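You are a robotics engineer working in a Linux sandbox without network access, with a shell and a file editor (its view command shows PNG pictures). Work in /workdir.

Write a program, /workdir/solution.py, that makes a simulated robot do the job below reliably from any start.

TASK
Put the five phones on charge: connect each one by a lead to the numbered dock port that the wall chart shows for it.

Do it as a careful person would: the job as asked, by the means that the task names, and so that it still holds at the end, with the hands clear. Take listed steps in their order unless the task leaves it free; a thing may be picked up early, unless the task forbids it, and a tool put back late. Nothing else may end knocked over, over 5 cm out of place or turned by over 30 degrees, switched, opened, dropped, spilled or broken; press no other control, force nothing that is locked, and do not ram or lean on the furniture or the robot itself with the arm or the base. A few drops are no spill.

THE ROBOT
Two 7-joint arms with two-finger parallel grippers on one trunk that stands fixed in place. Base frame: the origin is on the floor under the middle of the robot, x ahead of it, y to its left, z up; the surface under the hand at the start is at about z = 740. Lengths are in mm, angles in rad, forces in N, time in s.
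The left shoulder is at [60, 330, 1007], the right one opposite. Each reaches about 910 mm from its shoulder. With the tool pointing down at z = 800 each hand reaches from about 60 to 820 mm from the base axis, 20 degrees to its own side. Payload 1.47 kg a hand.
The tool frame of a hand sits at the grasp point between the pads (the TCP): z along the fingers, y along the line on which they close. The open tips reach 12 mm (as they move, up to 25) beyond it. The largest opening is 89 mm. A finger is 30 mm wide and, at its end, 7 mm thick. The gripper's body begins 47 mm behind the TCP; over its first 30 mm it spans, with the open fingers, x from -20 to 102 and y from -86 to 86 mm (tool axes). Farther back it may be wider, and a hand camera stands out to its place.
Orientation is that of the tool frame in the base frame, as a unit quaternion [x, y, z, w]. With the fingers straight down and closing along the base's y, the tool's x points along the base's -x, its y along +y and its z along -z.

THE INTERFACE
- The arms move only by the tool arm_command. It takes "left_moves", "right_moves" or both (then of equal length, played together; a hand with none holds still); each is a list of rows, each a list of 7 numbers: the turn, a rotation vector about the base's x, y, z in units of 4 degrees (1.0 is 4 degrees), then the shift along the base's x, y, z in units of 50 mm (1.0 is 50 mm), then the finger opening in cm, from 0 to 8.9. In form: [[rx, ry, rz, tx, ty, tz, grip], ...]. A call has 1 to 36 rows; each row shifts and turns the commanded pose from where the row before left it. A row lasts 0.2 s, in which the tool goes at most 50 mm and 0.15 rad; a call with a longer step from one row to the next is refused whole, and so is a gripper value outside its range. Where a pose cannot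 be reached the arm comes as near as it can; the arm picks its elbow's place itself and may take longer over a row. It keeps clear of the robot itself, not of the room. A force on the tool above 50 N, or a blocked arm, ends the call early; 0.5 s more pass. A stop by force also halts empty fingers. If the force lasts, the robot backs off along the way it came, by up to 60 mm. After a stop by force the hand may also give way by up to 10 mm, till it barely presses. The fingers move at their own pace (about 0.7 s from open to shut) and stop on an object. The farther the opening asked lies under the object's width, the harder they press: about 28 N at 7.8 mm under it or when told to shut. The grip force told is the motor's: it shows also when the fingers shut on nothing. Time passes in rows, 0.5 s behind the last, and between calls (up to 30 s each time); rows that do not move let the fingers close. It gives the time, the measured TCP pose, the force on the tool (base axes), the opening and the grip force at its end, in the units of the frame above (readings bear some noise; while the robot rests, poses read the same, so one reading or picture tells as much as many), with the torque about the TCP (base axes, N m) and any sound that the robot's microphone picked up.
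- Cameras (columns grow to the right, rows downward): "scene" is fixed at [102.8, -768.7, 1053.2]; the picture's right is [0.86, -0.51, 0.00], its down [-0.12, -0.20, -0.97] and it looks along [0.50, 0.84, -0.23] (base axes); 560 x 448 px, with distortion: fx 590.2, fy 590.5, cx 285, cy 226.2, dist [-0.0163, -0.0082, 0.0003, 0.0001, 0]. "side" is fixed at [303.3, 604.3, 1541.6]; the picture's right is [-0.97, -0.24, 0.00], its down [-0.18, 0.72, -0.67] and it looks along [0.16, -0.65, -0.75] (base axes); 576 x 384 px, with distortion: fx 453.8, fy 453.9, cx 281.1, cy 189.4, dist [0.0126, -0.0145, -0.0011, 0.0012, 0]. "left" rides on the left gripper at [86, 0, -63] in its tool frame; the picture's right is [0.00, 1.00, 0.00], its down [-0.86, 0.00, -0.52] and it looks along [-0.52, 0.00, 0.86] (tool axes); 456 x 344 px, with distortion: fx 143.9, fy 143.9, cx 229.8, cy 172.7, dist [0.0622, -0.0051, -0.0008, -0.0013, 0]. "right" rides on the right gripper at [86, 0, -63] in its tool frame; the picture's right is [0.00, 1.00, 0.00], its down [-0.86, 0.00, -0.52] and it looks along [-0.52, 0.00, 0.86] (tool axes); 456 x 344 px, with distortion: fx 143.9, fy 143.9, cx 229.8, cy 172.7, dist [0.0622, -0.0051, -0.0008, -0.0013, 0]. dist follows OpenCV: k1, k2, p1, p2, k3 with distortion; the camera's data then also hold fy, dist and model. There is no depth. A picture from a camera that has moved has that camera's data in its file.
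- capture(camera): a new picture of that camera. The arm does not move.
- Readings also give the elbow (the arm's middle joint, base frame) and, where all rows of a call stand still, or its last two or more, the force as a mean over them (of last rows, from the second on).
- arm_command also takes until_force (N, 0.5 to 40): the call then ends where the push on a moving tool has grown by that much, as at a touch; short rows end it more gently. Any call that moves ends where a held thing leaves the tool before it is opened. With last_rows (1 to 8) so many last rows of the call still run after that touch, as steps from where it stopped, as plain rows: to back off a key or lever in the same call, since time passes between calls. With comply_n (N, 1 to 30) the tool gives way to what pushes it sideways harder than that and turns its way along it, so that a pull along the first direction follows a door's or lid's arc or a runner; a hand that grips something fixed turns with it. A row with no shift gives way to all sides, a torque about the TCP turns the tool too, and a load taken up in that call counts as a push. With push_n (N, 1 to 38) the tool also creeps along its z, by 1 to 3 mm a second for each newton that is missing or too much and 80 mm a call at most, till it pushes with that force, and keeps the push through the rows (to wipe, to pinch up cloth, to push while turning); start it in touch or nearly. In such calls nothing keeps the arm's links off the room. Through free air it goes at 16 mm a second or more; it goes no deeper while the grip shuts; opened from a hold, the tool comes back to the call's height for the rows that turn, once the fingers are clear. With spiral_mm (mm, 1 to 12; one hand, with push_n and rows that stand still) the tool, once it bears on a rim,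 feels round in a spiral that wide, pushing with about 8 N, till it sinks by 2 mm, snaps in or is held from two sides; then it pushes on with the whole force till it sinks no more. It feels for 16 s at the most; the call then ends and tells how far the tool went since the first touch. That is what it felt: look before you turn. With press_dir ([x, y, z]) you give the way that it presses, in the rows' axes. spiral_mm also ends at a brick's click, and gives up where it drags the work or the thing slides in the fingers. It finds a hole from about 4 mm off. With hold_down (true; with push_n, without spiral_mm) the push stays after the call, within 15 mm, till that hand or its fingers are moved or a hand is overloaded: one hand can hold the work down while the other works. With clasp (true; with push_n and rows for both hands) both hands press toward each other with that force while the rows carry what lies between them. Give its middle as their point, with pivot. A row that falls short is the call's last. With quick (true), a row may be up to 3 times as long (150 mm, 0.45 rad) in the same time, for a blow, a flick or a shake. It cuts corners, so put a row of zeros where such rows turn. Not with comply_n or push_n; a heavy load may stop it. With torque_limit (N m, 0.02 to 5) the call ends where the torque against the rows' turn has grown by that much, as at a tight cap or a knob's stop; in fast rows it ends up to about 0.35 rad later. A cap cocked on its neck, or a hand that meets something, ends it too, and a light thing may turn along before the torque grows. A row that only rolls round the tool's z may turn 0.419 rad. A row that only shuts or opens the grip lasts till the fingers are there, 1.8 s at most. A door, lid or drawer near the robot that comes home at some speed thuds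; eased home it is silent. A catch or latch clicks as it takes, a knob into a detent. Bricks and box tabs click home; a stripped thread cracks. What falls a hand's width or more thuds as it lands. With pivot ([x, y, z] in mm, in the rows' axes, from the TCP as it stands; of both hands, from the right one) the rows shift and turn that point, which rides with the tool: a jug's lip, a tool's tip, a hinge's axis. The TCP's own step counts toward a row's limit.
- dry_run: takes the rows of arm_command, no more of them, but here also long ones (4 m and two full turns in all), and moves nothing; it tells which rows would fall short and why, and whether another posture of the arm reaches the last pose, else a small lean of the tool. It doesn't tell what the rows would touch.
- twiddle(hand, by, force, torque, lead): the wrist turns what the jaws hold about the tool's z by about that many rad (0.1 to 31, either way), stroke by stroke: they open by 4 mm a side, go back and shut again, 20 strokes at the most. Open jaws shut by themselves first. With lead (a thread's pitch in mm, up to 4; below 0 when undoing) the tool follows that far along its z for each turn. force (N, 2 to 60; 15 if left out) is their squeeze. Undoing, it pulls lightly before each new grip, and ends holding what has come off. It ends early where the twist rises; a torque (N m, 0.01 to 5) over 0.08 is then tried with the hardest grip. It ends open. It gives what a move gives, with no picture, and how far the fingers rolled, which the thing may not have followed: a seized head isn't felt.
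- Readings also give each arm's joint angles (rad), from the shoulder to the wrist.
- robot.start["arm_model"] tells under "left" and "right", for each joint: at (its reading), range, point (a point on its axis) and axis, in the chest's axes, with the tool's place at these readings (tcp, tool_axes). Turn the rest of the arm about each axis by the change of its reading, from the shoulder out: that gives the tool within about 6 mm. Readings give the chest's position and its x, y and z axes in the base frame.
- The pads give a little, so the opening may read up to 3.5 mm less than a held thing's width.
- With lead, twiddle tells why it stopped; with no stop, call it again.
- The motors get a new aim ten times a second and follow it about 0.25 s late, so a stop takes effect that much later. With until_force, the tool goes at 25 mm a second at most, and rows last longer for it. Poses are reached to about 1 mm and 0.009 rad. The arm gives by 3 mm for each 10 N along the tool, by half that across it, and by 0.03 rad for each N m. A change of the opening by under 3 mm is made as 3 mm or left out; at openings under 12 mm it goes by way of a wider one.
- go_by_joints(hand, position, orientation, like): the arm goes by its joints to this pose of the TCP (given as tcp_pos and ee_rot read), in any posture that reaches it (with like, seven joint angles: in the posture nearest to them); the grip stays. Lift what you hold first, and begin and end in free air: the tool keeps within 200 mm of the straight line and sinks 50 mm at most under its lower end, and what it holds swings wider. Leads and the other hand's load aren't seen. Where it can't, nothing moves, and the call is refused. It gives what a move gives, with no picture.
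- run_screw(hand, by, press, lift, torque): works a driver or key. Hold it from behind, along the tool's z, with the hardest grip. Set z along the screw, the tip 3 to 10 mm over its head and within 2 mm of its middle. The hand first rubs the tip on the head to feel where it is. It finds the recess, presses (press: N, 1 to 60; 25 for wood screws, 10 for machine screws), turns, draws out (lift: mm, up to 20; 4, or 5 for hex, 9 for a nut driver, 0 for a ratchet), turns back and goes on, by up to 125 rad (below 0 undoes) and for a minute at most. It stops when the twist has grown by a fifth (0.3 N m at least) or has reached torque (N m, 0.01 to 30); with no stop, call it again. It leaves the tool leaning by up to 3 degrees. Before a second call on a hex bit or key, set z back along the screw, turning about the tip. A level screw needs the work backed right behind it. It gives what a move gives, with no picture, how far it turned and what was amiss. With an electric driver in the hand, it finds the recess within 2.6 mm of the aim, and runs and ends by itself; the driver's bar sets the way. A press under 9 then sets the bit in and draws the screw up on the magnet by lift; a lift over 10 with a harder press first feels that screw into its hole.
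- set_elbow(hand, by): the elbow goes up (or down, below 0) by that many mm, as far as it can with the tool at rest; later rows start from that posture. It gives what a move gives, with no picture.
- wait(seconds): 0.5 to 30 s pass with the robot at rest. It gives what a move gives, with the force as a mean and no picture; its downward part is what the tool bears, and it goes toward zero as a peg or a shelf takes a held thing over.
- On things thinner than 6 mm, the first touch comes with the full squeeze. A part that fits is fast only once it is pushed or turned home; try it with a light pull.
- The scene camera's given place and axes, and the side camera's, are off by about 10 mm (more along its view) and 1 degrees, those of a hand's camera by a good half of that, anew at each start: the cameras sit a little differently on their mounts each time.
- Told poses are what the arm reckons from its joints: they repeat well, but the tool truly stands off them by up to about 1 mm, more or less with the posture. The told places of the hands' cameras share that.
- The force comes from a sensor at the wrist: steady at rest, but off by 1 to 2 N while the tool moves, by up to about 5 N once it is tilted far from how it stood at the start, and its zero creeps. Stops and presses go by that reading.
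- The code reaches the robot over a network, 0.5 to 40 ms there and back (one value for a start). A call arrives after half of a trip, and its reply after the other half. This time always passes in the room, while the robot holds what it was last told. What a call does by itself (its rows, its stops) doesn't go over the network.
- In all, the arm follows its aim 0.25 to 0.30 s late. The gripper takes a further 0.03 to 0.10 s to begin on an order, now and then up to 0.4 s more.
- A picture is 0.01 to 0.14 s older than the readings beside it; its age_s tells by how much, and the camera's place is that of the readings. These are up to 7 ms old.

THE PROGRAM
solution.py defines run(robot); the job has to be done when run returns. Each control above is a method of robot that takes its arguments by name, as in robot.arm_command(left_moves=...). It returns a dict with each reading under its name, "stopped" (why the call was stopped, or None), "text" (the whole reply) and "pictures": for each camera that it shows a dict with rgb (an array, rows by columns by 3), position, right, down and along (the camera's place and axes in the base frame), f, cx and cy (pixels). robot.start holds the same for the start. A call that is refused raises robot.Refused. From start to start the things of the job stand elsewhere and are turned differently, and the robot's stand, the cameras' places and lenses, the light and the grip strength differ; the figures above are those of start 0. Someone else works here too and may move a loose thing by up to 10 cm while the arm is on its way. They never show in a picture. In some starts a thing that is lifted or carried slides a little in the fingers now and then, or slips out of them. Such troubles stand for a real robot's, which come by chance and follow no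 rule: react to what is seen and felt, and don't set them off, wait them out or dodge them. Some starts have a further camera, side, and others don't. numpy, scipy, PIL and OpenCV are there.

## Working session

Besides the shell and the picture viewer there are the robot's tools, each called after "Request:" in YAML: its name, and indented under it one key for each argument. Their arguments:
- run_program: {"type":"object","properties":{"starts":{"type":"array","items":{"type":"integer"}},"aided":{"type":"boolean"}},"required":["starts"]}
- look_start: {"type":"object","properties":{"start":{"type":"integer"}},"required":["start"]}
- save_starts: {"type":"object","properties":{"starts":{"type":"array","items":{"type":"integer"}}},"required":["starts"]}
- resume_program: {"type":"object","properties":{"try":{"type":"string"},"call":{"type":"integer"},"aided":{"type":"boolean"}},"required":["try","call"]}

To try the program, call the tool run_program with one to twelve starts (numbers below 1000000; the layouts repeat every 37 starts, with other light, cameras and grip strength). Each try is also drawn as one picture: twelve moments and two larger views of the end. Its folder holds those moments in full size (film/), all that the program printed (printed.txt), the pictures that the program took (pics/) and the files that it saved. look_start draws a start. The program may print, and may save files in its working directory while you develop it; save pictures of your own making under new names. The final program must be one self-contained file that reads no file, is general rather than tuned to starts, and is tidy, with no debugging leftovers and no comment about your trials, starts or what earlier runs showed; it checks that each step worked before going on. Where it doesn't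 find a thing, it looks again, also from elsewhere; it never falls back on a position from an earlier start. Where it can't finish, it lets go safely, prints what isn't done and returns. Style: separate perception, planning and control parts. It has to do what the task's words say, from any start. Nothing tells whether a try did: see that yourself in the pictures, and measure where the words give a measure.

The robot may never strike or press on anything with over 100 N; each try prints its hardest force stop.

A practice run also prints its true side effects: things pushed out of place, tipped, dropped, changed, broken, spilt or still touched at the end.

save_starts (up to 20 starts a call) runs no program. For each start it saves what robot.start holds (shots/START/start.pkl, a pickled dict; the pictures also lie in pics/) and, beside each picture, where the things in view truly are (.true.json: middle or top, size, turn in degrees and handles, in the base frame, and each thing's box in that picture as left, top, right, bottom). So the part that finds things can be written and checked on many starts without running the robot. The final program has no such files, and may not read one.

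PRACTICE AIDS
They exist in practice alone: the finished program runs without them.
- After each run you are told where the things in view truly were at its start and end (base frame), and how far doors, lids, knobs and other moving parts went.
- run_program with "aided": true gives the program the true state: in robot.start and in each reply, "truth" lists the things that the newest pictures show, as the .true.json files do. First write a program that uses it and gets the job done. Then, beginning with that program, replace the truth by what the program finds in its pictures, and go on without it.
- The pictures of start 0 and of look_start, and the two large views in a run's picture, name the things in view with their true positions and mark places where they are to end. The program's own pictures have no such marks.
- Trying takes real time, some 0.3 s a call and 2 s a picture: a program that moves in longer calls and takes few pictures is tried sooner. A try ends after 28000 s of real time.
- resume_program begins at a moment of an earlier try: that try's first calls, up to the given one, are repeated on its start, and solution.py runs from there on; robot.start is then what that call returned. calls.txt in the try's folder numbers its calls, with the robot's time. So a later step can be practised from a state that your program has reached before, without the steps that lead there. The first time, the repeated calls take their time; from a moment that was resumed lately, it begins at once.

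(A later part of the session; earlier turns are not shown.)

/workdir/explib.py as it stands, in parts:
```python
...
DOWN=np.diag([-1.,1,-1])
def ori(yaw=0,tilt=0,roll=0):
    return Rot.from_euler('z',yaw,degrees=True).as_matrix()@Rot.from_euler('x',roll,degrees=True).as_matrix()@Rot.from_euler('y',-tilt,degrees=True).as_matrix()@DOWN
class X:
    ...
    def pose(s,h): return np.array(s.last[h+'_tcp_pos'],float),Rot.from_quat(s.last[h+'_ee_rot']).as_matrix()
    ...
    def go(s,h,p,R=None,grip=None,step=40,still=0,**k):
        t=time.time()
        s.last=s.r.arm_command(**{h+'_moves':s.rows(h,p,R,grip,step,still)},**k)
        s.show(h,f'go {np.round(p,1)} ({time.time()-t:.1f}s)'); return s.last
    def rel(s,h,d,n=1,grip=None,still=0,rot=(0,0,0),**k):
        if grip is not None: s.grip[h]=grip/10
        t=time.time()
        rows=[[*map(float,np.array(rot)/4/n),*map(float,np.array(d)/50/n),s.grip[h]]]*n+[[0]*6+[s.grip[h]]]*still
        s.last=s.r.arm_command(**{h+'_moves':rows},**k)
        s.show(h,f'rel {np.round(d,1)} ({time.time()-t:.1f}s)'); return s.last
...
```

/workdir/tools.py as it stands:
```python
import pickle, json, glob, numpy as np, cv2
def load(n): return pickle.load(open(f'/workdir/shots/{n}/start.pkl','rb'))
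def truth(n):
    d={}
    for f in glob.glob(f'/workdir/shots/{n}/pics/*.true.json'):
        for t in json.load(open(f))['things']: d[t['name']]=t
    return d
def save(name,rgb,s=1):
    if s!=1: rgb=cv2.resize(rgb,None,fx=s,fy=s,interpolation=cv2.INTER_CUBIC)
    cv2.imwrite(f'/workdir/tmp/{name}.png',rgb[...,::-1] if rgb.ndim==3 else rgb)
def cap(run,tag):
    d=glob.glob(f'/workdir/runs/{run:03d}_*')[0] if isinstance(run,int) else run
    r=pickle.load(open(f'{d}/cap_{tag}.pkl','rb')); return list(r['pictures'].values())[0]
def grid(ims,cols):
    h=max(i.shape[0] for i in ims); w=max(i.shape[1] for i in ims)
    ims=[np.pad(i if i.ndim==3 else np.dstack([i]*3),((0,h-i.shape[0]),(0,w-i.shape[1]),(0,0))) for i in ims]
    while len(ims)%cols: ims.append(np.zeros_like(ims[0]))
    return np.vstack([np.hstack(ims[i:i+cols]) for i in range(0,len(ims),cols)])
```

Request:
run_program:
  starts: [0]
  aided: true

```text
start 0: the program ran to its end; ended at 36 s after 44 calls; force stops 0; side effects: none; picture: runs/004_start0/film.png
truly, at the start (base frame, mm): white charging lead middle [311.0, 241.0, 743.0]; wide white plug middle [423.0, 270.0, 744.0], turned -85.0 degrees; slim white plug middle [426.0, 218.0, 744.0], turned -97.0 degrees; black charging lead middle [311.0, 187.0, 743.0]; wide black plug middle [427.0, 170.0, 744.0], turned -106.0 degrees; slim black plug middle [407.0, 120.0, 744.0], turned -110.0 degrees; purple charging lead middle [302.0, 41.0, 742.0]; wide purple plug middle [419.0, 25.0, 744.0], turned -111.0 degrees; slim purple plug middle [399.0, -26.0, 744.0], turned -111.0 degrees; pink charging lead middle [334.0, -109.0, 742.0]; wide pink plug middle [447.0, -76.0, 744.0], turned -87.0 degrees; slim pink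 plug middle [450.0, -130.0, 744.0], turned -87.0 degrees; grey charging lead middle [267.0, -177.0, 742.0]; wide grey plug middle [383.0, -153.0, 744.0], turned -91.0 degrees; round grey plug middle [385.0, -207.0, 744.0], turned -91.0 degrees; yellow cased phone middle [560.0, -167.0, 789.0], turned -90.0 degrees
truly, at the end (base frame, mm): white charging lead middle [311.0, 241.0, 743.0]; wide white plug middle [423.0, 270.0, 744.0], turned -85.0 degrees; slim white plug middle [426.0, 218.0, 744.0], turned -97.0 degrees; black charging lead middle [311.0, 187.0, 743.0]; wide black plug middle [427.0, 170.0, 744.0], turned -106.0 degrees; slim black plug middle [407.0, 120.0, 744.0], turned -110.0 degrees; purple charging lead middle [302.0, 41.0, 742.0]; wide purple plug middle [419.0, 25.0, 744.0], turned -111.0 degrees; slim purple plug middle [399.0, -26.0, 744.0], turned -111.0 degrees; pink charging lead middle [349.0, -117.0, 742.0]; wide pink plug middle [473.0, -114.0, 744.0], turned -95.0 degrees; slim pink plug middle [451.0, -130.0, 744.0], turned -83.0 degrees; grey charging lead middle [267.0, -177.0, 742.0]; wide grey plug middle [383.0, -153.0, 744.0], turned -91.0 degrees; round grey plug middle [385.0, -207.0, 744.0], turned -91.0 degrees; yellow cased phone middle [560.0, -167.0, 789.0], turned -90.0 degrees
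l [1.5 0.  0. ] (1.0s) t 28.5 [471.0, -114.1, 777.1] [-0.001, 1.0, -0.006, -0.013] F [-24.4, -1.3, 7.9] T [-0.06, 0.24, -0.13] w 16.1 g 27.9 stop None pics []
rel [1.5 0.  0. ] (0.9s) t 29.7 [471.1, -114.0, 776.8] [-0.001, 1.0, -0.006, -0.015] F [-26.4, -2.0, 8.7] T [-0.08, 0.3, -0.12] w 16.1 g 28.1 stop None pics []
rel [1.5 0.  0. ] (1.2s) t 30.8 [471.3, -114.0, 776.5] [-0.002, 1.0, -0.006, -0.016] F [-27.7, -1.7, 8.5] T [-0.06, 0.33, -0.13] w 16.1 g 28.5 stop None pics []
rel [1.5 0.  0. ] (0.9s) t 32.0 [471.5, -114.0, 776.4] [-0.002, 1.0, -0.007, -0.018] F [-30.1, -2.2, 8.7] T [-0.1, 0.4, -0.1] w 16.1 g 27.9 stop None pics []
time_s: 32.0
left_tcp_pos: [438.7, 119.7, 829.8]
left_ee_rot: [0.491, 0.854, -0.086, 0.151]
left_contact_force: [-0.2, 0.0, 1.0]
left_mean force: [-0.14, -0.02, 1.1]
left_wrist_torque: [0.05, -0.02, 0.01]
left_width: 88.8
left_grasp_force: 0.1
left_joint angles: [1.977, -0.667, -1.651, 2.534, -1.028, 0.485, -3.054]
left_elbow: [181.1, 479.0, 1234.9]
right_tcp_pos: [471.5, -114.0, 776.4]
right_ee_rot: [-0.002, 1.0, -0.007, -0.018]
right_contact_force: [-30.1, -2.2, 8.7]
right_mean force: [-30.06, -2.33, 8.44]
right_wrist_torque: [-0.1, 0.4, -0.1]
right_width: 16.1
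right_grasp_force: 27.9
right_joint angles: [1.134, 0.415, -0.653, 2.21, 0.412, 0.677, -2.96]
right_elbow: [155.1, -202.0, 1257.9]
right joints allow a turn about the tool's z of: [6.283, -0.349]
chest position: [-0.9, 0.2, 1006.9]
chest axes: [[1.0, 0.0, 0.0008], [0.0, 1.0, 0.0], [-0.0008, 0.0, 1.0]]
cap c 0.5 ['right'] None
cap c2 0.3 ['left'] None
TRUTH {'name': 'wide pink plug', 'centre': [475.0, -114.0, 755.0], 'size': [16.0, 9.0, 44.0], 'yaw': -90.0, 'tilt': 90, 'foot_top_z': [751.0, 760.0]}
rel [-3  0  0] (1.1s) t 33.3 [471.4, -114.0, 776.3] [-0.002, 1.0, -0.006, -0.017] F [-25.5, -2.1, 6.5] T [-0.01, 0.41, -0.08] w 16.1 g 27.9 stop None pics []
rel [0 0 0] (1.5s) t 35.1 [471.3, -114.2, 776.3] [-0.002, 1.0, -0.006, -0.017] F [-0.1, 0.3, -0.2] T [-0.05, -0.01, 0.01] w 32.0 g 0.1 stop None pics []
rel [ 0  0 60] (0.5s) t 36.1 [484.3, -114.6, 839.8] [-0.002, 1.0, -0.001, 0.002] F [-0.4, 0.2, 0.3] T [-0.01, -0.05, 0.0] w 32.0 g 0.0 stop None pics []
cap d 0.3 ['right'] None
TRUTH {'name': 'wide pink plug', 'centre': [473.0, -114.0, 744.0], 'size': [16.0, 9.0, 44.0], 'yaw': -95.0, 'tilt': 90, 'foot_top_z': [740.0, 749.0]}
TRUTH {'name': 'slim pink plug', 'centre': [451.0, -130.0, 744.0], 'size': [12.0, 8.0, 38.0], 'yaw': -83.0, 'tilt': 90, 'foot_top_z': [740.0, 748.0]}
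```

```bash
cd /workdir; grep -E "^(go|rel|TRUTH)" runs/004_start0/printed.txt | cut -c1-170 | sed 's/stop None pics \[\]//' | head -30; python3 -c "
from tools import *
save('a',grid([cap(4,t)['rgb'][::-1,::-1][20:250,100:356] for t in ['a','b','c','a2','b2','c2']],3),2.4)
"
```

```text
go [440 120 830] (1.4s) t 2.6 [439.2, 119.3, 829.8] [0.492, 0.853, -0.086, 0.15] F [-0.1, -0.1, 1.1] T [0.07, 0.01, 0.02] w 88.8 g 0.0 
go [442.  -76.3 800. ] (1.1s) t 4.8 [441.9, -76.6, 799.9] [-0.024, 1.0, -0.001, 0.001] F [-0.4, 0.1, 0.1] T [-0.01, -0.06, 0.0] w 32.0 g 0.1 
go [442.  -76.3 770. ] (0.5s) t 5.7 [441.7, -76.4, 769.8] [-0.029, 1.0, 0.001, -0.004] F [-0.1, 0.1, 0.0] T [-0.01, -0.02, 0.01] w 32.0 g 0.0 
rel [ 0  0 -8] (1.2s) t 7.8 [442.4, -76.1, 764.8] [-0.029, 1.0, 0.001, -0.004] F [-0.2, 0.2, 0.2] T [-0.03, -0.02, 0.0] w 32.0 g 0.1 stop stopped in row 7 (right hand): t
rel [0. 0. 1.] (0.6s) t 8.9 [442.2, -75.9, 765.7] [-0.029, 1.0, 0.001, -0.004] F [-0.1, -0.1, 0.0] T [0.01, -0.01, 0.0] w 32.0 g 0.0 
rel [0 0 0] (1.1s) t 10.3 [442.3, -75.8, 765.7] [-0.029, 1.0, 0.001, -0.004] F [-0.3, 0.3, 0.3] T [-0.03, -0.04, 0.0] w 16.1 g 28.2 
rel [-10   0  25] (1.8s) t 11.7 [432.1, -75.9, 791.0] [-0.029, 1.0, 0.002, -0.004] F [0.1, 0.0, -0.2] T [-0.01, 0.02, 0.0] w 16.1 g 28.0 
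TRUTH {'name': 'wide pink plug', 'centre': [437.0, -75.0, 770.0], 'size': [16.0, 9.0, 44.0], 'yaw': -87.0, 'tilt': 90, 'foot_top_z': [765.0, 774.0]}
go [ 465.  -115.   779.2] (2.0s) t 13.2 [464.8, -115.6, 779.0] [0.001, 1.0, 0.002, 0.002] F [0.2, 0.2, -0.1] T [-0.03, 0.05, 0.0] w 16.1 g 27.5 
go [ 465.  -115.   779.2] (1.2s) t 14.3 [465.2, -114.8, 779.0] [0.001, 1.0, -0.003, 0.0] F [0.1, 0.3, 0.0] T [-0.05, 0.03, 0.0] w 16.1 g 28.1 
TRUTH {'name': 'wide pink plug', 'centre': [470.0, -114.0, 758.0], 'size': [16.0, 9.0, 44.0], 'yaw': -90.0, 'tilt': 90, 'foot_top_z': [753.0, 762.0]}
rel [1.5 0.  0. ] (1.1s) t 15.7 [466.7, -114.3, 778.8] [0.001, 1.0, -0.003, 0.0] F [-0.2, -0.1, -0.3] T [0.01, -0.02, 0.0] w 16.1 g 27.3 
rel [1.5 0.  0. ] (1.0s) t 16.8 [467.4, -114.8, 778.8] [0.001, 1.0, -0.003, 0.0] F [-0.2, 0.1, -0.1] T [-0.02, -0.02, 0.01] w 16.1 g 27.4 
rel [1.5 0.  0. ] (1.2s) t 18.0 [469.4, -114.4, 778.7] [0.001, 1.0, -0.003, 0.0] F [-0.3, 0.0, 0.0] T [-0.01, -0.04, 0.0] w 16.1 g 27.7 
rel [1.5 0.  0. ] (1.0s) t 19.2 [470.1, -114.8, 778.3] [0.001, 1.0, -0.003, -0.002] F [-3.0, -0.3, 0.1] T [-0.03, 0.03, -0.02] w 16.1 g 27.9 
rel [1.5 0.  0. ] (0.8s) t 20.3 [470.1, -114.8, 778.4] [0.0, 1.0, -0.003, -0.003] F [-4.5, 0.3, -0.3] T [-0.03, 0.07, -0.02] w 16.1 g 28.4 
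rel [1.5 0.  0. ] (1.0s) t 21.5 [470.2, -114.7, 778.5] [0.001, 1.0, -0.004, -0.004] F [-7.4, -0.3, 1.4] T [-0.08, 0.11, -0.05] w 16.1 g 27.7 
rel [1.5 0.  0. ] (1.1s) t 22.7 [470.3, -114.6, 778.4] [0.001, 1.0, -0.004, -0.006] F [-10.6, -1.1, 2.8] T [-0.09, 0.12, -0.09] w 16.1 g 28.1 
rel [1.5 0.  0. ] (1.1s) t 23.8 [470.3, -114.4, 777.9] [0.0, 1.0, -0.004, -0.008] F [-13.7, -0.6, 4.0] T [-0.04, 0.18, -0.09] w 16.1 g 28.4 
rel [1.5 0.  0. ] (0.8s) t 25.0 [470.4, -114.3, 777.8] [0.0, 1.0, -0.005, -0.008] F [-16.4, -1.1, 5.3] T [-0.06, 0.21, -0.11] w 16.1 g 28.1 
rel [1.5 0.  0. ] (1.2s) t 26.2 [470.8, -114.1, 777.0] [0.0, 1.0, -0.005, -0.01] F [-18.8, -1.5, 5.8] T [-0.07, 0.22, -0.12] w 16.1 g 27.7 
rel [1.5 0.  0. ] (1.0s) t 27.3 [470.9, -114.1, 777.0] [-0.001, 1.0, -0.005, -0.012] F [-21.5, -0.4, 6.3] T [-0.08, 0.26, -0.13] w 16.1 g 28.1 
rel [1.5 0.  0. ] (1.0s) t 28.5 [471.0, -114.1, 777.1] [-0.001, 1.0, -0.006, -0.013] F [-24.4, -1.3, 7.9] T [-0.06, 0.24, -0.13] w 16.1 g 27.9 
rel [1.5 0.  0. ] (0.9s) t 29.7 [471.1, -114.0, 776.8] [-0.001, 1.0, -0.006, -0.015] F [-26.4, -2.0, 8.7] T [-0.08, 0.3, -0.12] w 16.1 g 28.1 
rel [1.5 0.  0. ] (1.2s) t 30.8 [471.3, -114.0, 776.5] [-0.002, 1.0, -0.006, -0.016] F [-27.7, -1.7, 8.5] T [-0.06, 0.33, -0.13] w 16.1 g 28.5 
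rel [1.5 0.  0. ] (0.9s) t 32.0 [471.5, -114.0, 776.4] [-0.002, 1.0, -0.007, -0.018] F [-30.1, -2.2, 8.7] T [-0.1, 0.4, -0.1] w 16.1 g 27.9 
TRUTH {'name': 'wide pink plug', 'centre': [475.0, -114.0, 755.0], 'size': [16.0, 9.0, 44.0], 'yaw': -90.0, 'tilt': 90, 'foot_top_z': [751.0, 760.0]}
rel [-3  0  0] (1.1s) t 33.3 [471.4, -114.0, 776.3] [-0.002, 1.0, -0.006, -0.017] F [-25.5, -2.1, 6.5] T [-0.01, 0.41, -0.08] w 16.1 g 27.9 
rel [0 0 0] (1.5s) t 35.1 [471.3, -114.2, 776.3] [-0.002, 1.0, -0.006, -0.017] F [-0.1, 0.3, -0.2] T [-0.05, -0.01, 0.01] w 32.0 g 0.1 
rel [ 0  0 60] (0.5s) t 36.1 [484.3, -114.6, 839.8] [-0.002, 1.0, -0.001, 0.002] F [-0.4, 0.2, 0.3] T [-0.01, -0.05, 0.0] w 32.0 g 0.0 
```

View /workdir/tmp/a.png

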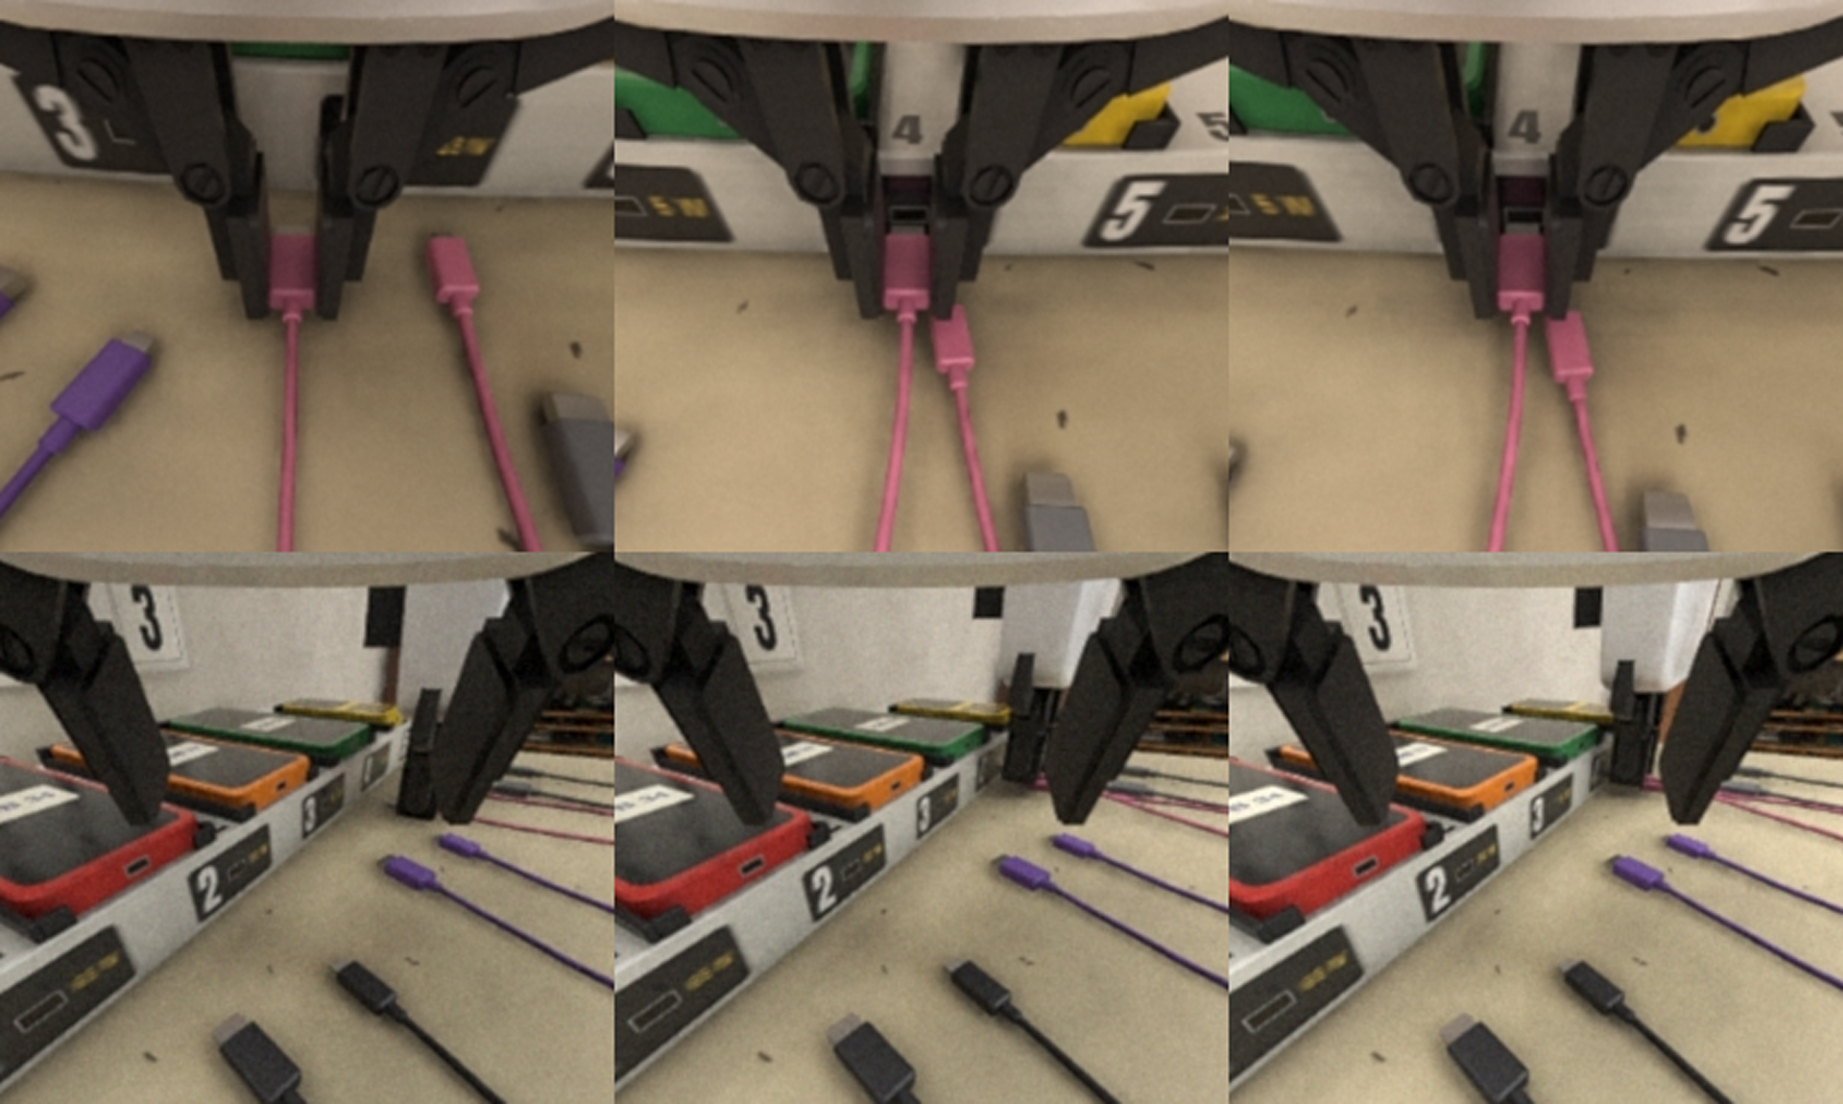

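```bash
cd /workdir; cat >> explib.py <<'E'
def T(x,name):
    r=x.r.capture(camera='side'); r2=x.r.capture(camera='scene')
    for t in r['truth']+r2['truth']:
        if t['name']==name: print('TRUTH',t); return t
def extra(r):
    for l in r['text'].split('\n'):
        if not l.startswith(('left_','right_','chest','time_s','right joints','left joints')): print('   >>',l)
def grab(x,h,c,yaw,back,w):
    u=np.array([np.cos(np.radians(yaw)),np.sin(np.radians(yaw)),0]); p=np.array(c)-back*u
    x.go(h,[p[0],p[1],800],ori(yaw),grip=w+16,still=2)
    x.go(h,[p[0],p[1],770],ori(yaw),still=1)
    extra(x.rel(h,[0,0,-8],8,until_force=3))
    x.rel(h,[0,0,1.0],1,still=2)
    x.rel(h,[0,0,0],1,grip=0,still=2)
E
cat > solution.py <<'E'
import sys; sys.path.insert(0,'/workdir')
from explib import *
def run(robot):
    x=X(robot); h='right'
    grab(x,h,[447,-76,744],3,5,16); z0=x.pose(h)[0][2]
    x.rel(h,[-10,0,25],2,still=2)
    zz=z0+758-744.5
    x.go(h,[497-27-2,-115,zz],ori(),still=2)
    x.go(h,[497-27-2,-115,zz],ori(),still=2)
    r=x.rel(h,[0,0,0],2,push_n=25,spiral_mm=3,press_dir=[1,0,0]); extra(r); print({k:v for k,v in r.items() if not k.startswith(('left','right','text','truth'))})
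    x.cap(h,'c'); T(x,'wide pink plug')
    x.rel(h,[0,0,0],1,still=2)
    for i in range(4): extra(x.rel(h,[-1.5,0,0],1,still=2))
    T(x,'wide pink plug')
    extra(x.rel(h,[0,0,0],1,grip=32,still=2))
    x.rel(h,[0,0,60],2); x.cap(h,'d'); T(x,'wide pink plug'); t=T(x,'slim pink plug')
    grab(x,h,t['centre'],t['yaw']+90,5,12); z0=x.pose(h)[0][2]
    x.rel(h,[-10,0,60],3,still=2)
    zz=z0+789-744
    x.go(h,[500-24-3,-63,zz],ori(),still=2)
    x.go(h,[500-24-3,-63,zz],ori(),still=2); x.cap(h,'e'); T(x,'slim pink plug')
    r=x.rel(h,[0,0,0],2,push_n=25,spiral_mm=3,press_dir=[1,0,0]); extra(r)
    x.cap(h,'f'); T(x,'slim pink plug')
    x.rel(h,[0,0,0],1,still=2)
    for i in range(4): extra(x.rel(h,[-1.5,0,0],1,still=2))
    extra(x.rel(h,[0,0,0],1,grip=32,still=2))
    x.rel(h,[-20,0,60],2); x.cap(h,'g'); T(x,'slim pink plug')
E
```

```text
(no output)
```

Request:
run_program:
  starts: [0]
  aided: true

```text
start 0: the program ran to its end; ended at 62 s after 51 calls; force stops 0; side effects: none; picture: runs/005_start0/film.png
truly, at the start (base frame, mm): white charging lead middle [311.0, 241.0, 743.0]; wide white plug middle [423.0, 270.0, 744.0], turned -85.0 degrees; slim white plug middle [426.0, 218.0, 744.0], turned -97.0 degrees; black charging lead middle [311.0, 187.0, 743.0]; wide black plug middle [427.0, 170.0, 744.0], turned -106.0 degrees; slim black plug middle [407.0, 120.0, 744.0], turned -110.0 degrees; purple charging lead middle [302.0, 41.0, 742.0]; wide purple plug middle [419.0, 25.0, 744.0], turned -111.0 degrees; slim purple plug middle [399.0, -26.0, 744.0], turned -111.0 degrees; pink charging lead middle [334.0, -109.0, 742.0]; wide pink plug middle [447.0, -76.0, 744.0], turned -87.0 degrees; slim pink plug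 middle [450.0, -130.0, 744.0], turned -87.0 degrees; grey charging lead middle [267.0, -177.0, 742.0]; wide grey plug middle [383.0, -153.0, 744.0], turned -91.0 degrees; round grey plug middle [385.0, -207.0, 744.0], turned -91.0 degrees; yellow cased phone middle [560.0, -167.0, 789.0], turned -90.0 degrees
truly, at the end (base frame, mm): white charging lead middle [311.0, 241.0, 743.0]; wide white plug middle [423.0, 270.0, 744.0], turned -85.0 degrees; slim white plug middle [426.0, 218.0, 744.0], turned -97.0 degrees; black charging lead middle [311.0, 187.0, 743.0]; wide black plug middle [427.0, 170.0, 744.0], turned -106.0 degrees; slim black plug middle [407.0, 120.0, 744.0], turned -110.0 degrees; purple charging lead middle [302.0, 41.0, 742.0]; wide purple plug middle [419.0, 25.0, 744.0], turned -111.0 degrees; slim purple plug middle [399.0, -26.0, 744.0], turned -111.0 degrees; pink charging lead middle [361.0, -106.0, 746.0]; wide pink plug middle [483.0, -116.0, 761.0], turned -85.0 degrees; slim pink plug middle [453.0, -159.0, 744.0], turned -105.0 degrees; grey charging lead middle [267.0, -177.0, 742.0]; wide grey plug middle [383.0, -153.0, 744.0], turned -91.0 degrees; round grey plug middle [385.0, -207.0, 744.0], turned -91.0 degrees; green cased phone middle [583.0, -63.0, 789.0], turned -90.0 degrees
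768.3] [-0.081, 0.997, 0.0, -0.001] F [-1.3, 5.7, 0.0] T [0.1, 0.03, 0.09] w 12.9 g 27.5 stop None pics []
rel [-10   0  60] (2.9s) t 33.1 [436.3, -131.7, 827.7] [-0.078, 0.997, -0.002, -0.001] F [-0.2, 0.1, 0.0] T [-0.03, -0.02, 0.01] w 0.0 g 21.8 stop stopped in row 5 (right hand): the held thing left the tool; the commanded pose is now the measured one pics []
go [473.  -63.  813.3] (0.8s) t 34.5 [473.1, -62.7, 813.5] [-0.002, 1.0, 0.001, 0.001] F [0.1, 0.2, 0.0] T [-0.03, 0.02, 0.0] w 0.0 g 21.6 stop None pics []
go [473.  -63.  813.3] (0.6s) t 35.6 [473.0, -62.9, 813.5] [0.003, 1.0, 0.001, 0.001] F [0.1, 0.0, -0.1] T [-0.01, 0.01, 0.0] w 0.0 g 21.7 stop None pics []
cap e 0.5 ['right'] None
TRUTH {'name': 'slim pink plug', 'centre': [453.0, -159.0, 744.0], 'size': [12.0, 8.0, 38.0], 'yaw': -105.0, 'tilt': 90, 'foot_top_z': [740.0, 748.0]}
rel [0 0 0] (20.9s) t 53.7 [485.8, -63.5, 813.3] [-0.003, 1.0, -0.008, -0.005] F [-7.4, 3.5, -0.5] T [0.04, 0.07, 0.05] w 0.0 g 22.1 stop None pics []
   >> the right tool went since the first touch: [0.0, -0.9, 0.3]
cap f 0.5 ['right'] None
TRUTH {'name': 'slim pink plug', 'centre': [453.0, -159.0, 744.0], 'size': [12.0, 8.0, 38.0], 'yaw': -105.0, 'tilt': 90, 'foot_top_z': [740.0, 748.0]}
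rel [0 0 0] (1.5s) t 55.0 [485.8, -63.5, 813.3] [-0.002, 1.0, -0.009, -0.006] F [-7.7, 3.4, -1.0] T [-0.02, 0.09, 0.04] w 0.0 g 22.4 stop None pics []
rel [-1.5  0.   0. ] (1.4s) t 56.2 [485.7, -65.2, 813.4] [0.0, 1.0, -0.003, -0.003] F [-5.6, 2.5, -1.1] T [0.01, 0.1, 0.04] w 0.0 g 21.6 stop None pics []
rel [-1.5  0.   0. ] (1.4s) t 57.3 [485.6, -66.4, 814.7] [0.001, 1.0, -0.003, -0.002] F [-3.4, 0.7, -0.5] T [0.06, 0.05, 0.02] w 0.0 g 22.2 stop None pics []
rel [-1.5  0.   0. ] (1.4s) t 58.5 [485.6, -66.3, 814.7] [0.002, 1.0, -0.003, 0.0] F [-2.8, 0.7, 0.0] T [0.03, 0.0, 0.02] w 0.0 g 21.9 stop None pics []
rel [-1.5  0.   0. ] (1.0s) t 59.7 [484.9, -67.2, 814.7] [0.002, 1.0, -0.003, 0.001] F [0.2, -0.1, -0.3] T [0.01, 0.03, 0.0] w 0.0 g 21.8 stop None pics []
rel [0 0 0] (1.1s) t 61.2 [484.9, -67.2, 814.7] [0.002, 1.0, -0.003, 0.001] F [0.1, -0.2, -0.2] T [0.03, 0.01, 0.0] w 32.0 g 0.1 stop None pics []
rel [-20   0  60] (0.6s) t 62.2 [464.7, -67.6, 874.2] [0.003, 1.0, -0.004, 0.001] F [-0.2, 0.2, -0.7] T [-0.02, -0.03, 0.0] w 32.0 g 0.0 stop None pics []
cap g 0.3 ['right'] None
TRUTH {'name': 'slim pink plug', 'centre': [453.0, -159.0, 744.0], 'size': [12.0, 8.0, 38.0], 'yaw': -105.0, 'tilt': 90, 'foot_top_z': [740.0, 748.0]}
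```

```bash
cd /workdir; cat > pr.sh <<'E'
#!/bin/bash
d=$(ls -d runs/* | tail -${1:-1} | head -1); echo $d
grep -v "^cap" $d/printed.txt | sed -e 's/stop None pics \[\]//' -e 's/([0-9.]*s)//' -e "s/'size[^]]*\], //" -e 's/, /,/g' | cut -c1-330
E
chmod +x pr.sh; ./pr.sh
```

```text
runs/005_start0
go [442.  -76.3 800. ]  t 2.2 [441.6,-76.8,799.4] [-0.025,1.0,0.0,-0.001] F [0.0,-0.2,0.1] T [0.03,-0.01,0.0] w 32.0 g 0.1 
go [442.  -76.3 770. ]  t 3.2 [442.2,-76.4,770.5] [-0.025,1.0,0.0,-0.001] F [0.3,0.3,0.1] T [-0.04,0.04,0.01] w 32.0 g 0.0 
rel [ 0  0 -8]  t 5.4 [442.3,-75.8,764.7] [-0.025,1.0,0.0,-0.001] F [0.1,0.0,0.0] T [0.01,0.02,0.01] w 32.0 g 0.0 stop stopped in row 8 (right hand): the force on the tool changed by as much as was asked; the commanded pose now lies on the row's line,as far along as the tool got pics []
   >> stopped in row 8 (right hand): the force on the tool changed by as much as was asked; the commanded pose now lies on the row's line,as far along as the tool got
rel [0. 0. 1.]  t 6.6 [442.3,-75.8,765.6] [-0.025,1.0,0.0,-0.001] F [0.3,-0.3,0.1] T [0.05,0.04,0.0] w 32.0 g 0.0 
rel [0 0 0]  t 7.9 [442.3,-75.9,765.5] [-0.027,1.0,0.0,-0.001] F [0.3,0.0,0.0] T [0.01,0.04,0.0] w 16.1 g 27.6 
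rel [-10   0  25]  t 9.3 [432.3,-76.4,790.2] [-0.027,1.0,0.0,-0.001] F [0.0,0.2,0.1] T [-0.02,0.0,0.0] w 16.1 g 27.9 
go [ 468. -115.  779.]  t 10.7 [468.0,-114.4,779.5] [0.001,1.0,-0.002,0.003] F [0.0,-0.1,-0.1] T [0.02,0.0,0.0] w 16.1 g 28.0 
go [ 468. -115.  779.]  t 11.8 [468.0,-114.7,779.2] [0.001,1.0,0.001,-0.001] F [-0.1,0.1,-0.2] T [-0.02,0.0,0.01] w 16.1 g 28.1 
rel [0 0 0]  t 15.6 [480.8,-115.3,781.8] [-0.002,0.999,-0.001,-0.037] F [-1.9,0.2,0.8] T [-0.05,0.0,0.0] w 16.1 g 27.6 stop stopped in row 2 (right hand): it sank and bears again,or is held from two sides; the commanded pose is now the measured one pics []
   >> the right tool went since the first touch: [9.9,0.5,2.5]
   >> heard: snap
   >> stopped in row 2 (right hand): it sank and bears again,or is held from two sides; the commanded pose is now the measured one
{'stopped': 'stopped in row 2 (right hand): it sank and bears again,or is held from two sides; the commanded pose is now the measured one','time_s': 15.6,'the right tool went since the first touch': [9.9,0.5,2.5],'chest position': [-0.2,0.1,1006.8],'chest axes': [[1.0,0.0,0.0],[0.0,1.0,0.0],[0.0,0.0,1.0]],'heard': 'snap','stoppe
TRUTH {'name': 'wide pink plug','centre': [484.0,-115.0,761.0],'yaw': -90.0,'tilt': 88,'foot_top_z': [755.0,766.0]}
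rel [0 0 0]  t 16.9 [480.8,-115.3,781.8] [-0.002,0.999,-0.001,-0.036] F [-0.8,-0.1,0.4] T [-0.01,-0.03,0.0] w 16.1 g 27.6 
rel [-1.5  0.   0. ]  t 18.1 [480.6,-115.4,781.7] [-0.003,0.999,0.0,-0.033] F [2.9,1.1,-1.6] T [0.01,-0.06,0.02] w 16.1 g 28.4 
rel [-1.5  0.   0. ]  t 19.2 [480.6,-115.4,781.7] [-0.002,0.999,0.0,-0.032] F [4.7,0.8,-2.7] T [-0.01,-0.06,0.02] w 16.1 g 27.5 
rel [-1.5  0.   0. ]  t 20.4 [480.5,-115.4,781.6] [-0.002,1.0,0.001,-0.031] F [7.5,1.3,-4.3] T [0.05,-0.13,0.03] w 16.1 g 28.1 
rel [-1.5  0.   0. ]  t 21.6 [480.4,-115.4,781.5] [-0.002,1.0,0.001,-0.029] F [11.8,2.1,-6.9] T [0.01,-0.16,0.04] w 16.1 g 27.5 
TRUTH {'name': 'wide pink plug','centre': [484.0,-115.0,760.0],'yaw': -90.0,'tilt': 89,'foot_top_z': [755.0,765.0]}
rel [0 0 0]  t 23.9 [480.4,-115.4,781.5] [-0.002,1.0,0.001,-0.029] F [-0.4,0.1,-0.1] T [-0.01,-0.05,0.0] w 32.0 g 0.0 
rel [ 0  0 60]  t 25.0 [474.9,-115.3,841.6] [-0.001,0.999,0.0,-0.035] F [-0.2,0.1,0.0] T [-0.01,-0.03,0.0] w 32.0 g 0.0 
TRUTH {'name': 'wide pink plug','centre': [484.0,-115.0,760.0],'yaw': -90.0,'tilt': 89,'foot_top_z': [755.0,765.0]}
TRUTH {'name': 'slim pink plug','centre': [451.0,-130.0,744.0],'yaw': -81.0,'tilt': 90,'foot_top_z': [740.0,748.0]}
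go [ 446.1 -130.8  800. ]  t 26.5 [446.2,-130.5,799.4] [-0.08,0.997,0.001,0.002] F [0.3,0.1,0.0] T [-0.01,0.05,0.01] w 28.1 g 0.1 
go [ 446.1 -130.8  770. ]  t 27.5 [445.9,-130.6,770.3] [-0.078,0.997,-0.002,-0.001] F [0.2,0.9,1.1] T [0.03,-0.02,0.01] w 28.1 g 0.7 
rel [ 0  0 -8]  t 29.3 [446.2,-130.3,767.2] [-0.078,0.997,-0.002,-0.002] F [-0.3,0.1,1.2] T [0.03,0.04,0.01] w 28.1 g 0.7 stop stopped in row 6 (right hand): the force on the tool changed by as much as was asked; the commanded pose now lies on the row's line,as far along as the tool got pics []
   >> stopped in row 6 (right hand): the force on the tool changed by as much as was asked; the commanded pose now lies on the row's line,as far along as the tool got
rel [0. 0. 1.]  t 30.5 [446.0,-130.9,767.6] [-0.078,0.997,-0.002,-0.001] F [0.1,0.5,0.4] T [0.05,-0.01,0.0] w 28.1 g 0.4 
rel [0 0 0]  t 31.8 [445.3,-126.9,768.3] [-0.081,0.997,0.0,-0.001] F [-1.3,5.7,0.0] T [0.1,0.03,0.09] w 12.9 g 27.5 
rel [-10   0  60]  t 33.1 [436.3,-131.7,827.7] [-0.078,0.997,-0.002,-0.001] F [-0.2,0.1,0.0] T [-0.03,-0.02,0.01] w 0.0 g 21.8 stop stopped in row 5 (right hand): the held thing left the tool; the commanded pose is now the measured one pics []
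go [473.  -63.  813.3]  t 34.5 [473.1,-62.7,813.5] [-0.002,1.0,0.001,0.001] F [0.1,0.2,0.0] T [-0.03,0.02,0.0] w 0.0 g 21.6 
go [473.  -63.  813.3]  t 35.6 [473.0,-62.9,813.5] [0.003,1.0,0.001,0.001] F [0.1,0.0,-0.1] T [-0.01,0.01,0.0] w 0.0 g 21.7 
TRUTH {'name': 'slim pink plug','centre': [453.0,-159.0,744.0],'yaw': -105.0,'tilt': 90,'foot_top_z': [740.0,748.0]}
rel [0 0 0]  t 53.7 [485.8,-63.5,813.3] [-0.003,1.0,-0.008,-0.005] F [-7.4,3.5,-0.5] T [0.04,0.07,0.05] w 0.0 g 22.1 
   >> the right tool went since the first touch: [0.0,-0.9,0.3]
TRUTH {'name': 'slim pink plug','centre': [453.0,-159.0,744.0],'yaw': -105.0,'tilt': 90,'foot_top_z': [740.0,748.0]}
rel [0 0 0]  t 55.0 [485.8,-63.5,813.3] [-0.002,1.0,-0.009,-0.006] F [-7.7,3.4,-1.0] T [-0.02,0.09,0.04] w 0.0 g 22.4 
rel [-1.5  0.   0. ]  t 56.2 [485.7,-65.2,813.4] [0.0,1.0,-0.003,-0.003] F [-5.6,2.5,-1.1] T [0.01,0.1,0.04] w 0.0 g 21.6 
rel [-1.5  0.   0. ]  t 57.3 [485.6,-66.4,814.7] [0.001,1.0,-0.003,-0.002] F [-3.4,0.7,-0.5] T [0.06,0.05,0.02] w 0.0 g 22.2 
rel [-1.5  0.   0. ]  t 58.5 [485.6,-66.3,814.7] [0.002,1.0,-0.003,0.0] F [-2.8,0.7,0.0] T [0.03,0.0,0.02] w 0.0 g 21.9 
rel [-1.5  0.   0. ]  t 59.7 [484.9,-67.2,814.7] [0.002,1.0,-0.003,0.001] F [0.2,-0.1,-0.3] T [0.01,0.03,0.0] w 0.0 g 21.8 
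rel [0 0 0]  t 61.2 [484.9,-67.2,814.7] [0.002,1.0,-0.003,0.001] F [0.1,-0.2,-0.2] T [0.03,0.01,0.0] w 32.0 g 0.1 
rel [-20   0  60]  t 62.2 [464.7,-67.6,874.2] [0.003,1.0,-0.004,0.001] F [-0.2,0.2,-0.7] T [-0.02,-0.03,0.0] w 32.0 g 0.0 
TRUTH {'name': 'slim pink plug','centre': [453.0,-159.0,744.0],'yaw': -105.0,'tilt': 90,'foot_top_z': [740.0,748.0]}
```

```bash
cd /workdir; cat > solution.py <<'E'
import sys; sys.path.insert(0,'/workdir')
from explib import *
import explib
def TT(x,name):
    for c in ('right','side','scene'):
        for t in x.r.capture(camera=c)['truth']:
            if t['name']==name: return t
def bench(x,h,name,w,back,tip,sock,trials):
    t=TT(x,name); grab(x,h,t['centre'],t['yaw']+90,back,w); z0=x.pose(h)[0][2]
    hz={16:4.5,12:4,9:4.5}[w]
    x.rel(h,[-10,0,sock[2]-740],3,still=2)
    for dy,dz,kw in trials:
        p=[sock[0]-tip-back-3,sock[1]+dy,z0+sock[2]-740-hz+dz]
        x.go(h,p,ori(),still=1); x.go(h,p,ori(),still=1); p0,_=x.pose(h); t0=x.last['time_s']; a=TT(x,name)
        k=dict(push_n=25,spiral_mm=3,press_dir=[1,0,0]); k.update(kw)
        r=x.rel(h,[0,0,0],2,**k); p1,R=x.pose(h); b=TT(x,name)
        print('RES',name,dy,dz,kw,'start',p0,a['centre'],a['tilt'],'| dt',round(r['time_s']-t0,1),r.get('heard'),r.get('the right tool went since the first touch'),p1,np.degrees(Rot.from_matrix(R@DOWN.T).as_rotvec()).round(1),r['right_contact_force'],b['centre'],b['tilt'],b['yaw'],(r['stopped'] or '')[30:60])
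        F=[]
        for i in range(14):
            r=x.rel(h,[-2,0,0],1,still=1); F.append(r['right_contact_force'][0])
            if x.pose(h)[0][0]<p0[0]-1: break
        print('RES   pull',F,r['right_width'])
    x.go(h,[t['centre'][0]-back,t['centre'][1],z0+50],ori(t['yaw']+90)); x.go(h,[t['centre'][0]-back,t['centre'][1],z0+1],ori(t['yaw']+90),still=1)
    x.rel(h,[0,0,0],1,grip=w+16,still=1); x.rel(h,[0,0,80],2)
def run(robot):
    x=X(robot); h='right'
    tr=[(0,0,{}),(0,1,{}),(0,-1,{}),(1.5,0,{}),(-1.5,1.5,{}),(0,0,dict(pivot=[25,0,-20])),(0,0,dict(push_n=15))]
    bench(x,h,'slim purple plug',12,5,19,[500,-63,789],tr)
    bench(x,h,'round grey plug',9,8,23,[500,-167,789],tr)
    bench(x,h,'wide purple plug',16,5,22,[496,-11,759],tr)
E
```

```text
(no output)
```

Request:
run_program:
  starts: [0]
  aided: true

```text
start 0: the program ran to its end; ended at 422 s after 317 calls; force stops 0; side effects: none; picture: runs/006_start0/film.png
truly, at the start (base frame, mm): white charging lead middle [311.0, 241.0, 743.0]; wide white plug middle [423.0, 270.0, 744.0], turned -85.0 degrees; slim white plug middle [426.0, 218.0, 744.0], turned -97.0 degrees; black charging lead middle [311.0, 187.0, 743.0]; wide black plug middle [427.0, 170.0, 744.0], turned -106.0 degrees; slim black plug middle [407.0, 120.0, 744.0], turned -110.0 degrees; purple charging lead middle [302.0, 41.0, 742.0]; wide purple plug middle [419.0, 25.0, 744.0], turned -111.0 degrees; slim purple plug middle [399.0, -26.0, 744.0], turned -111.0 degrees; pink charging lead middle [334.0, -109.0, 742.0]; wide pink plug middle [447.0, -76.0, 744.0], turned -87.0 degrees; slim pink plug middle [450.0, -130.0, 744.0], turned -87.0 degrees; grey charging lead middle [267.0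, -177.0, 742.0]; wide grey plug middle [383.0, -153.0, 744.0], turned -91.0 degrees; round grey plug middle [385.0, -207.0, 744.0], turned -91.0 degrees; yellow cased phone middle [560.0, -167.0, 789.0], turned -90.0 degrees
truly, at the end (base frame, mm): white charging lead middle [311.0, 241.0, 743.0]; wide white plug middle [423.0, 270.0, 744.0], turned -85.0 degrees; slim white plug middle [426.0, 218.0, 744.0], turned -97.0 degrees; black charging lead middle [311.0, 187.0, 743.0]; wide black plug middle [427.0, 170.0, 744.0], turned -106.0 degrees; slim black plug middle [407.0, 120.0, 744.0], turned -110.0 degrees; purple charging lead middle [313.0, -10.0, 742.0]; wide purple plug middle [419.0, 27.0, 744.0], turned -91.0 degrees; slim purple plug middle [434.0, -57.0, 744.0], turned -101.0 degrees; pink charging lead middle [334.0, -109.0, 742.0]; wide pink plug middle [447.0, -76.0, 744.0], turned -87.0 degrees; slim pink plug middle [450.0, -130.0, 744.0], turned -87.0 degrees; grey charging lead middle [269.0, -188.0, 742.0]; wide grey plug middle [387.0, -150.0, 744.0], turned -83.0 degrees; round grey plug middle [384.0, -208.0, 744.0], turned -87.0 degrees; orange cased phone middle [582.0, 41.0, 789.0], turned -90.0 degrees
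.1 g 27.8 stop None pics []
RES   pull [2.5, 6.3, 10.8, 13.5, 12.0, -0.1, 0.1, 0.3] 16.1
go [466. -11. 780.] (1.2s) t 399.0 [465.9, -10.4, 780.1] [-0.002, 1.0, 0.001, -0.002] F [-0.3, -0.1, -0.2] T [0.02, -0.04, 0.01] w 16.1 g 28.1 stop None pics []
go [466. -11. 780.] (1.0s) t 400.0 [465.7, -11.4, 779.8] [0.003, 1.0, -0.001, 0.002] F [0.1, 0.0, -0.3] T [0.01, 0.02, 0.01] w 16.1 g 27.9 stop None pics []
rel [0 0 0] (12.5s) t 411.7 [475.5, -11.0, 780.9] [0.002, 1.0, 0.003, -0.015] F [-0.6, -0.2, -0.2] T [0.03, -0.05, 0.01] w 16.1 g 27.8 stop stopped in row 2 (right hand): it sank and bears again, or is held from two sides; the commanded pose is now the measured one pics []
RES wide purple plug 0 0 {'push_n': 15} start [465.7 -11.4 779.8] [471.0, -11.0, 758.0] 93 | dt 11.7 None [3.1, -0.5, 0.8] [475.5 -11.  780.9] [ 0.3  1.7 -0.2] [-0.6, -0.2, -0.2] [480.0, -11.0, 759.0] 92 -90.0  it sank and bears again, or i
rel [-2  0  0] (0.8s) t 412.7 [475.4, -11.0, 780.8] [0.002, 1.0, 0.004, -0.013] F [3.7, 0.6, -2.3] T [0.02, -0.07, 0.03] w 16.1 g 28.1 stop None pics []
rel [-2  0  0] (0.7s) t 413.7 [475.3, -11.1, 780.8] [0.002, 1.0, 0.004, -0.011] F [5.9, 1.6, -3.9] T [0.06, -0.12, 0.05] w 16.1 g 27.8 stop None pics []
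rel [-2  0  0] (1.0s) t 414.6 [475.2, -11.1, 780.7] [0.003, 1.0, 0.005, -0.01] F [9.9, 2.7, -5.6] T [0.04, -0.13, 0.08] w 16.1 g 27.6 stop None pics []
rel [-2  0  0] (1.2s) t 415.6 [467.0, -11.0, 780.9] [0.002, 1.0, 0.003, -0.015] F [0.1, -0.1, -0.2] T [0.01, 0.0, 0.02] w 16.1 g 27.8 stop None pics []
rel [-2  0  0] (1.2s) t 416.6 [465.8, -11.2, 780.9] [0.002, 1.0, 0.003, -0.015] F [-0.3, 0.0, -0.4] T [0.02, -0.04, 0.01] w 16.1 g 27.4 stop None pics []
rel [-2  0  0] (1.0s) t 417.6 [463.5, -11.2, 781.1] [0.002, 1.0, 0.003, -0.015] F [-0.1, 0.0, -0.4] T [0.0, -0.02, 0.01] w 16.1 g 28.0 stop None pics []
RES   pull [3.7, 5.9, 9.9, 0.1, -0.3, -0.1] 16.1
go [414.   26.  815.5] (1.3s) t 418.5 [414.2, 25.6, 815.2] [0.009, 1.0, -0.001, 0.001] F [0.0, -0.2, -0.1] T [0.03, -0.02, 0.01] w 16.1 g 28.2 stop None pics []
go [414.   26.  766.5] (1.9s) t 419.7 [413.4, 26.9, 766.6] [0.008, 1.0, 0.0, 0.001] F [-0.1, 0.4, 0.4] T [0.04, -0.02, 0.01] w 16.1 g 27.8 stop None pics []
rel [0 0 0] (1.0s) t 420.9 [413.4, 26.7, 766.5] [0.008, 1.0, 0.0, 0.001] F [0.1, 0.1, -0.2] T [-0.01, 0.01, 0.01] w 32.0 g 0.1 stop None pics []
rel [ 0  0 80] (0.5s) t 421.8 [413.1, 25.9, 845.8] [0.008, 1.0, 0.0, -0.001] F [-0.2, -0.2, -0.9] T [0.03, 0.0, 0.01] w 32.0 g 0.0 stop None pics []
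```

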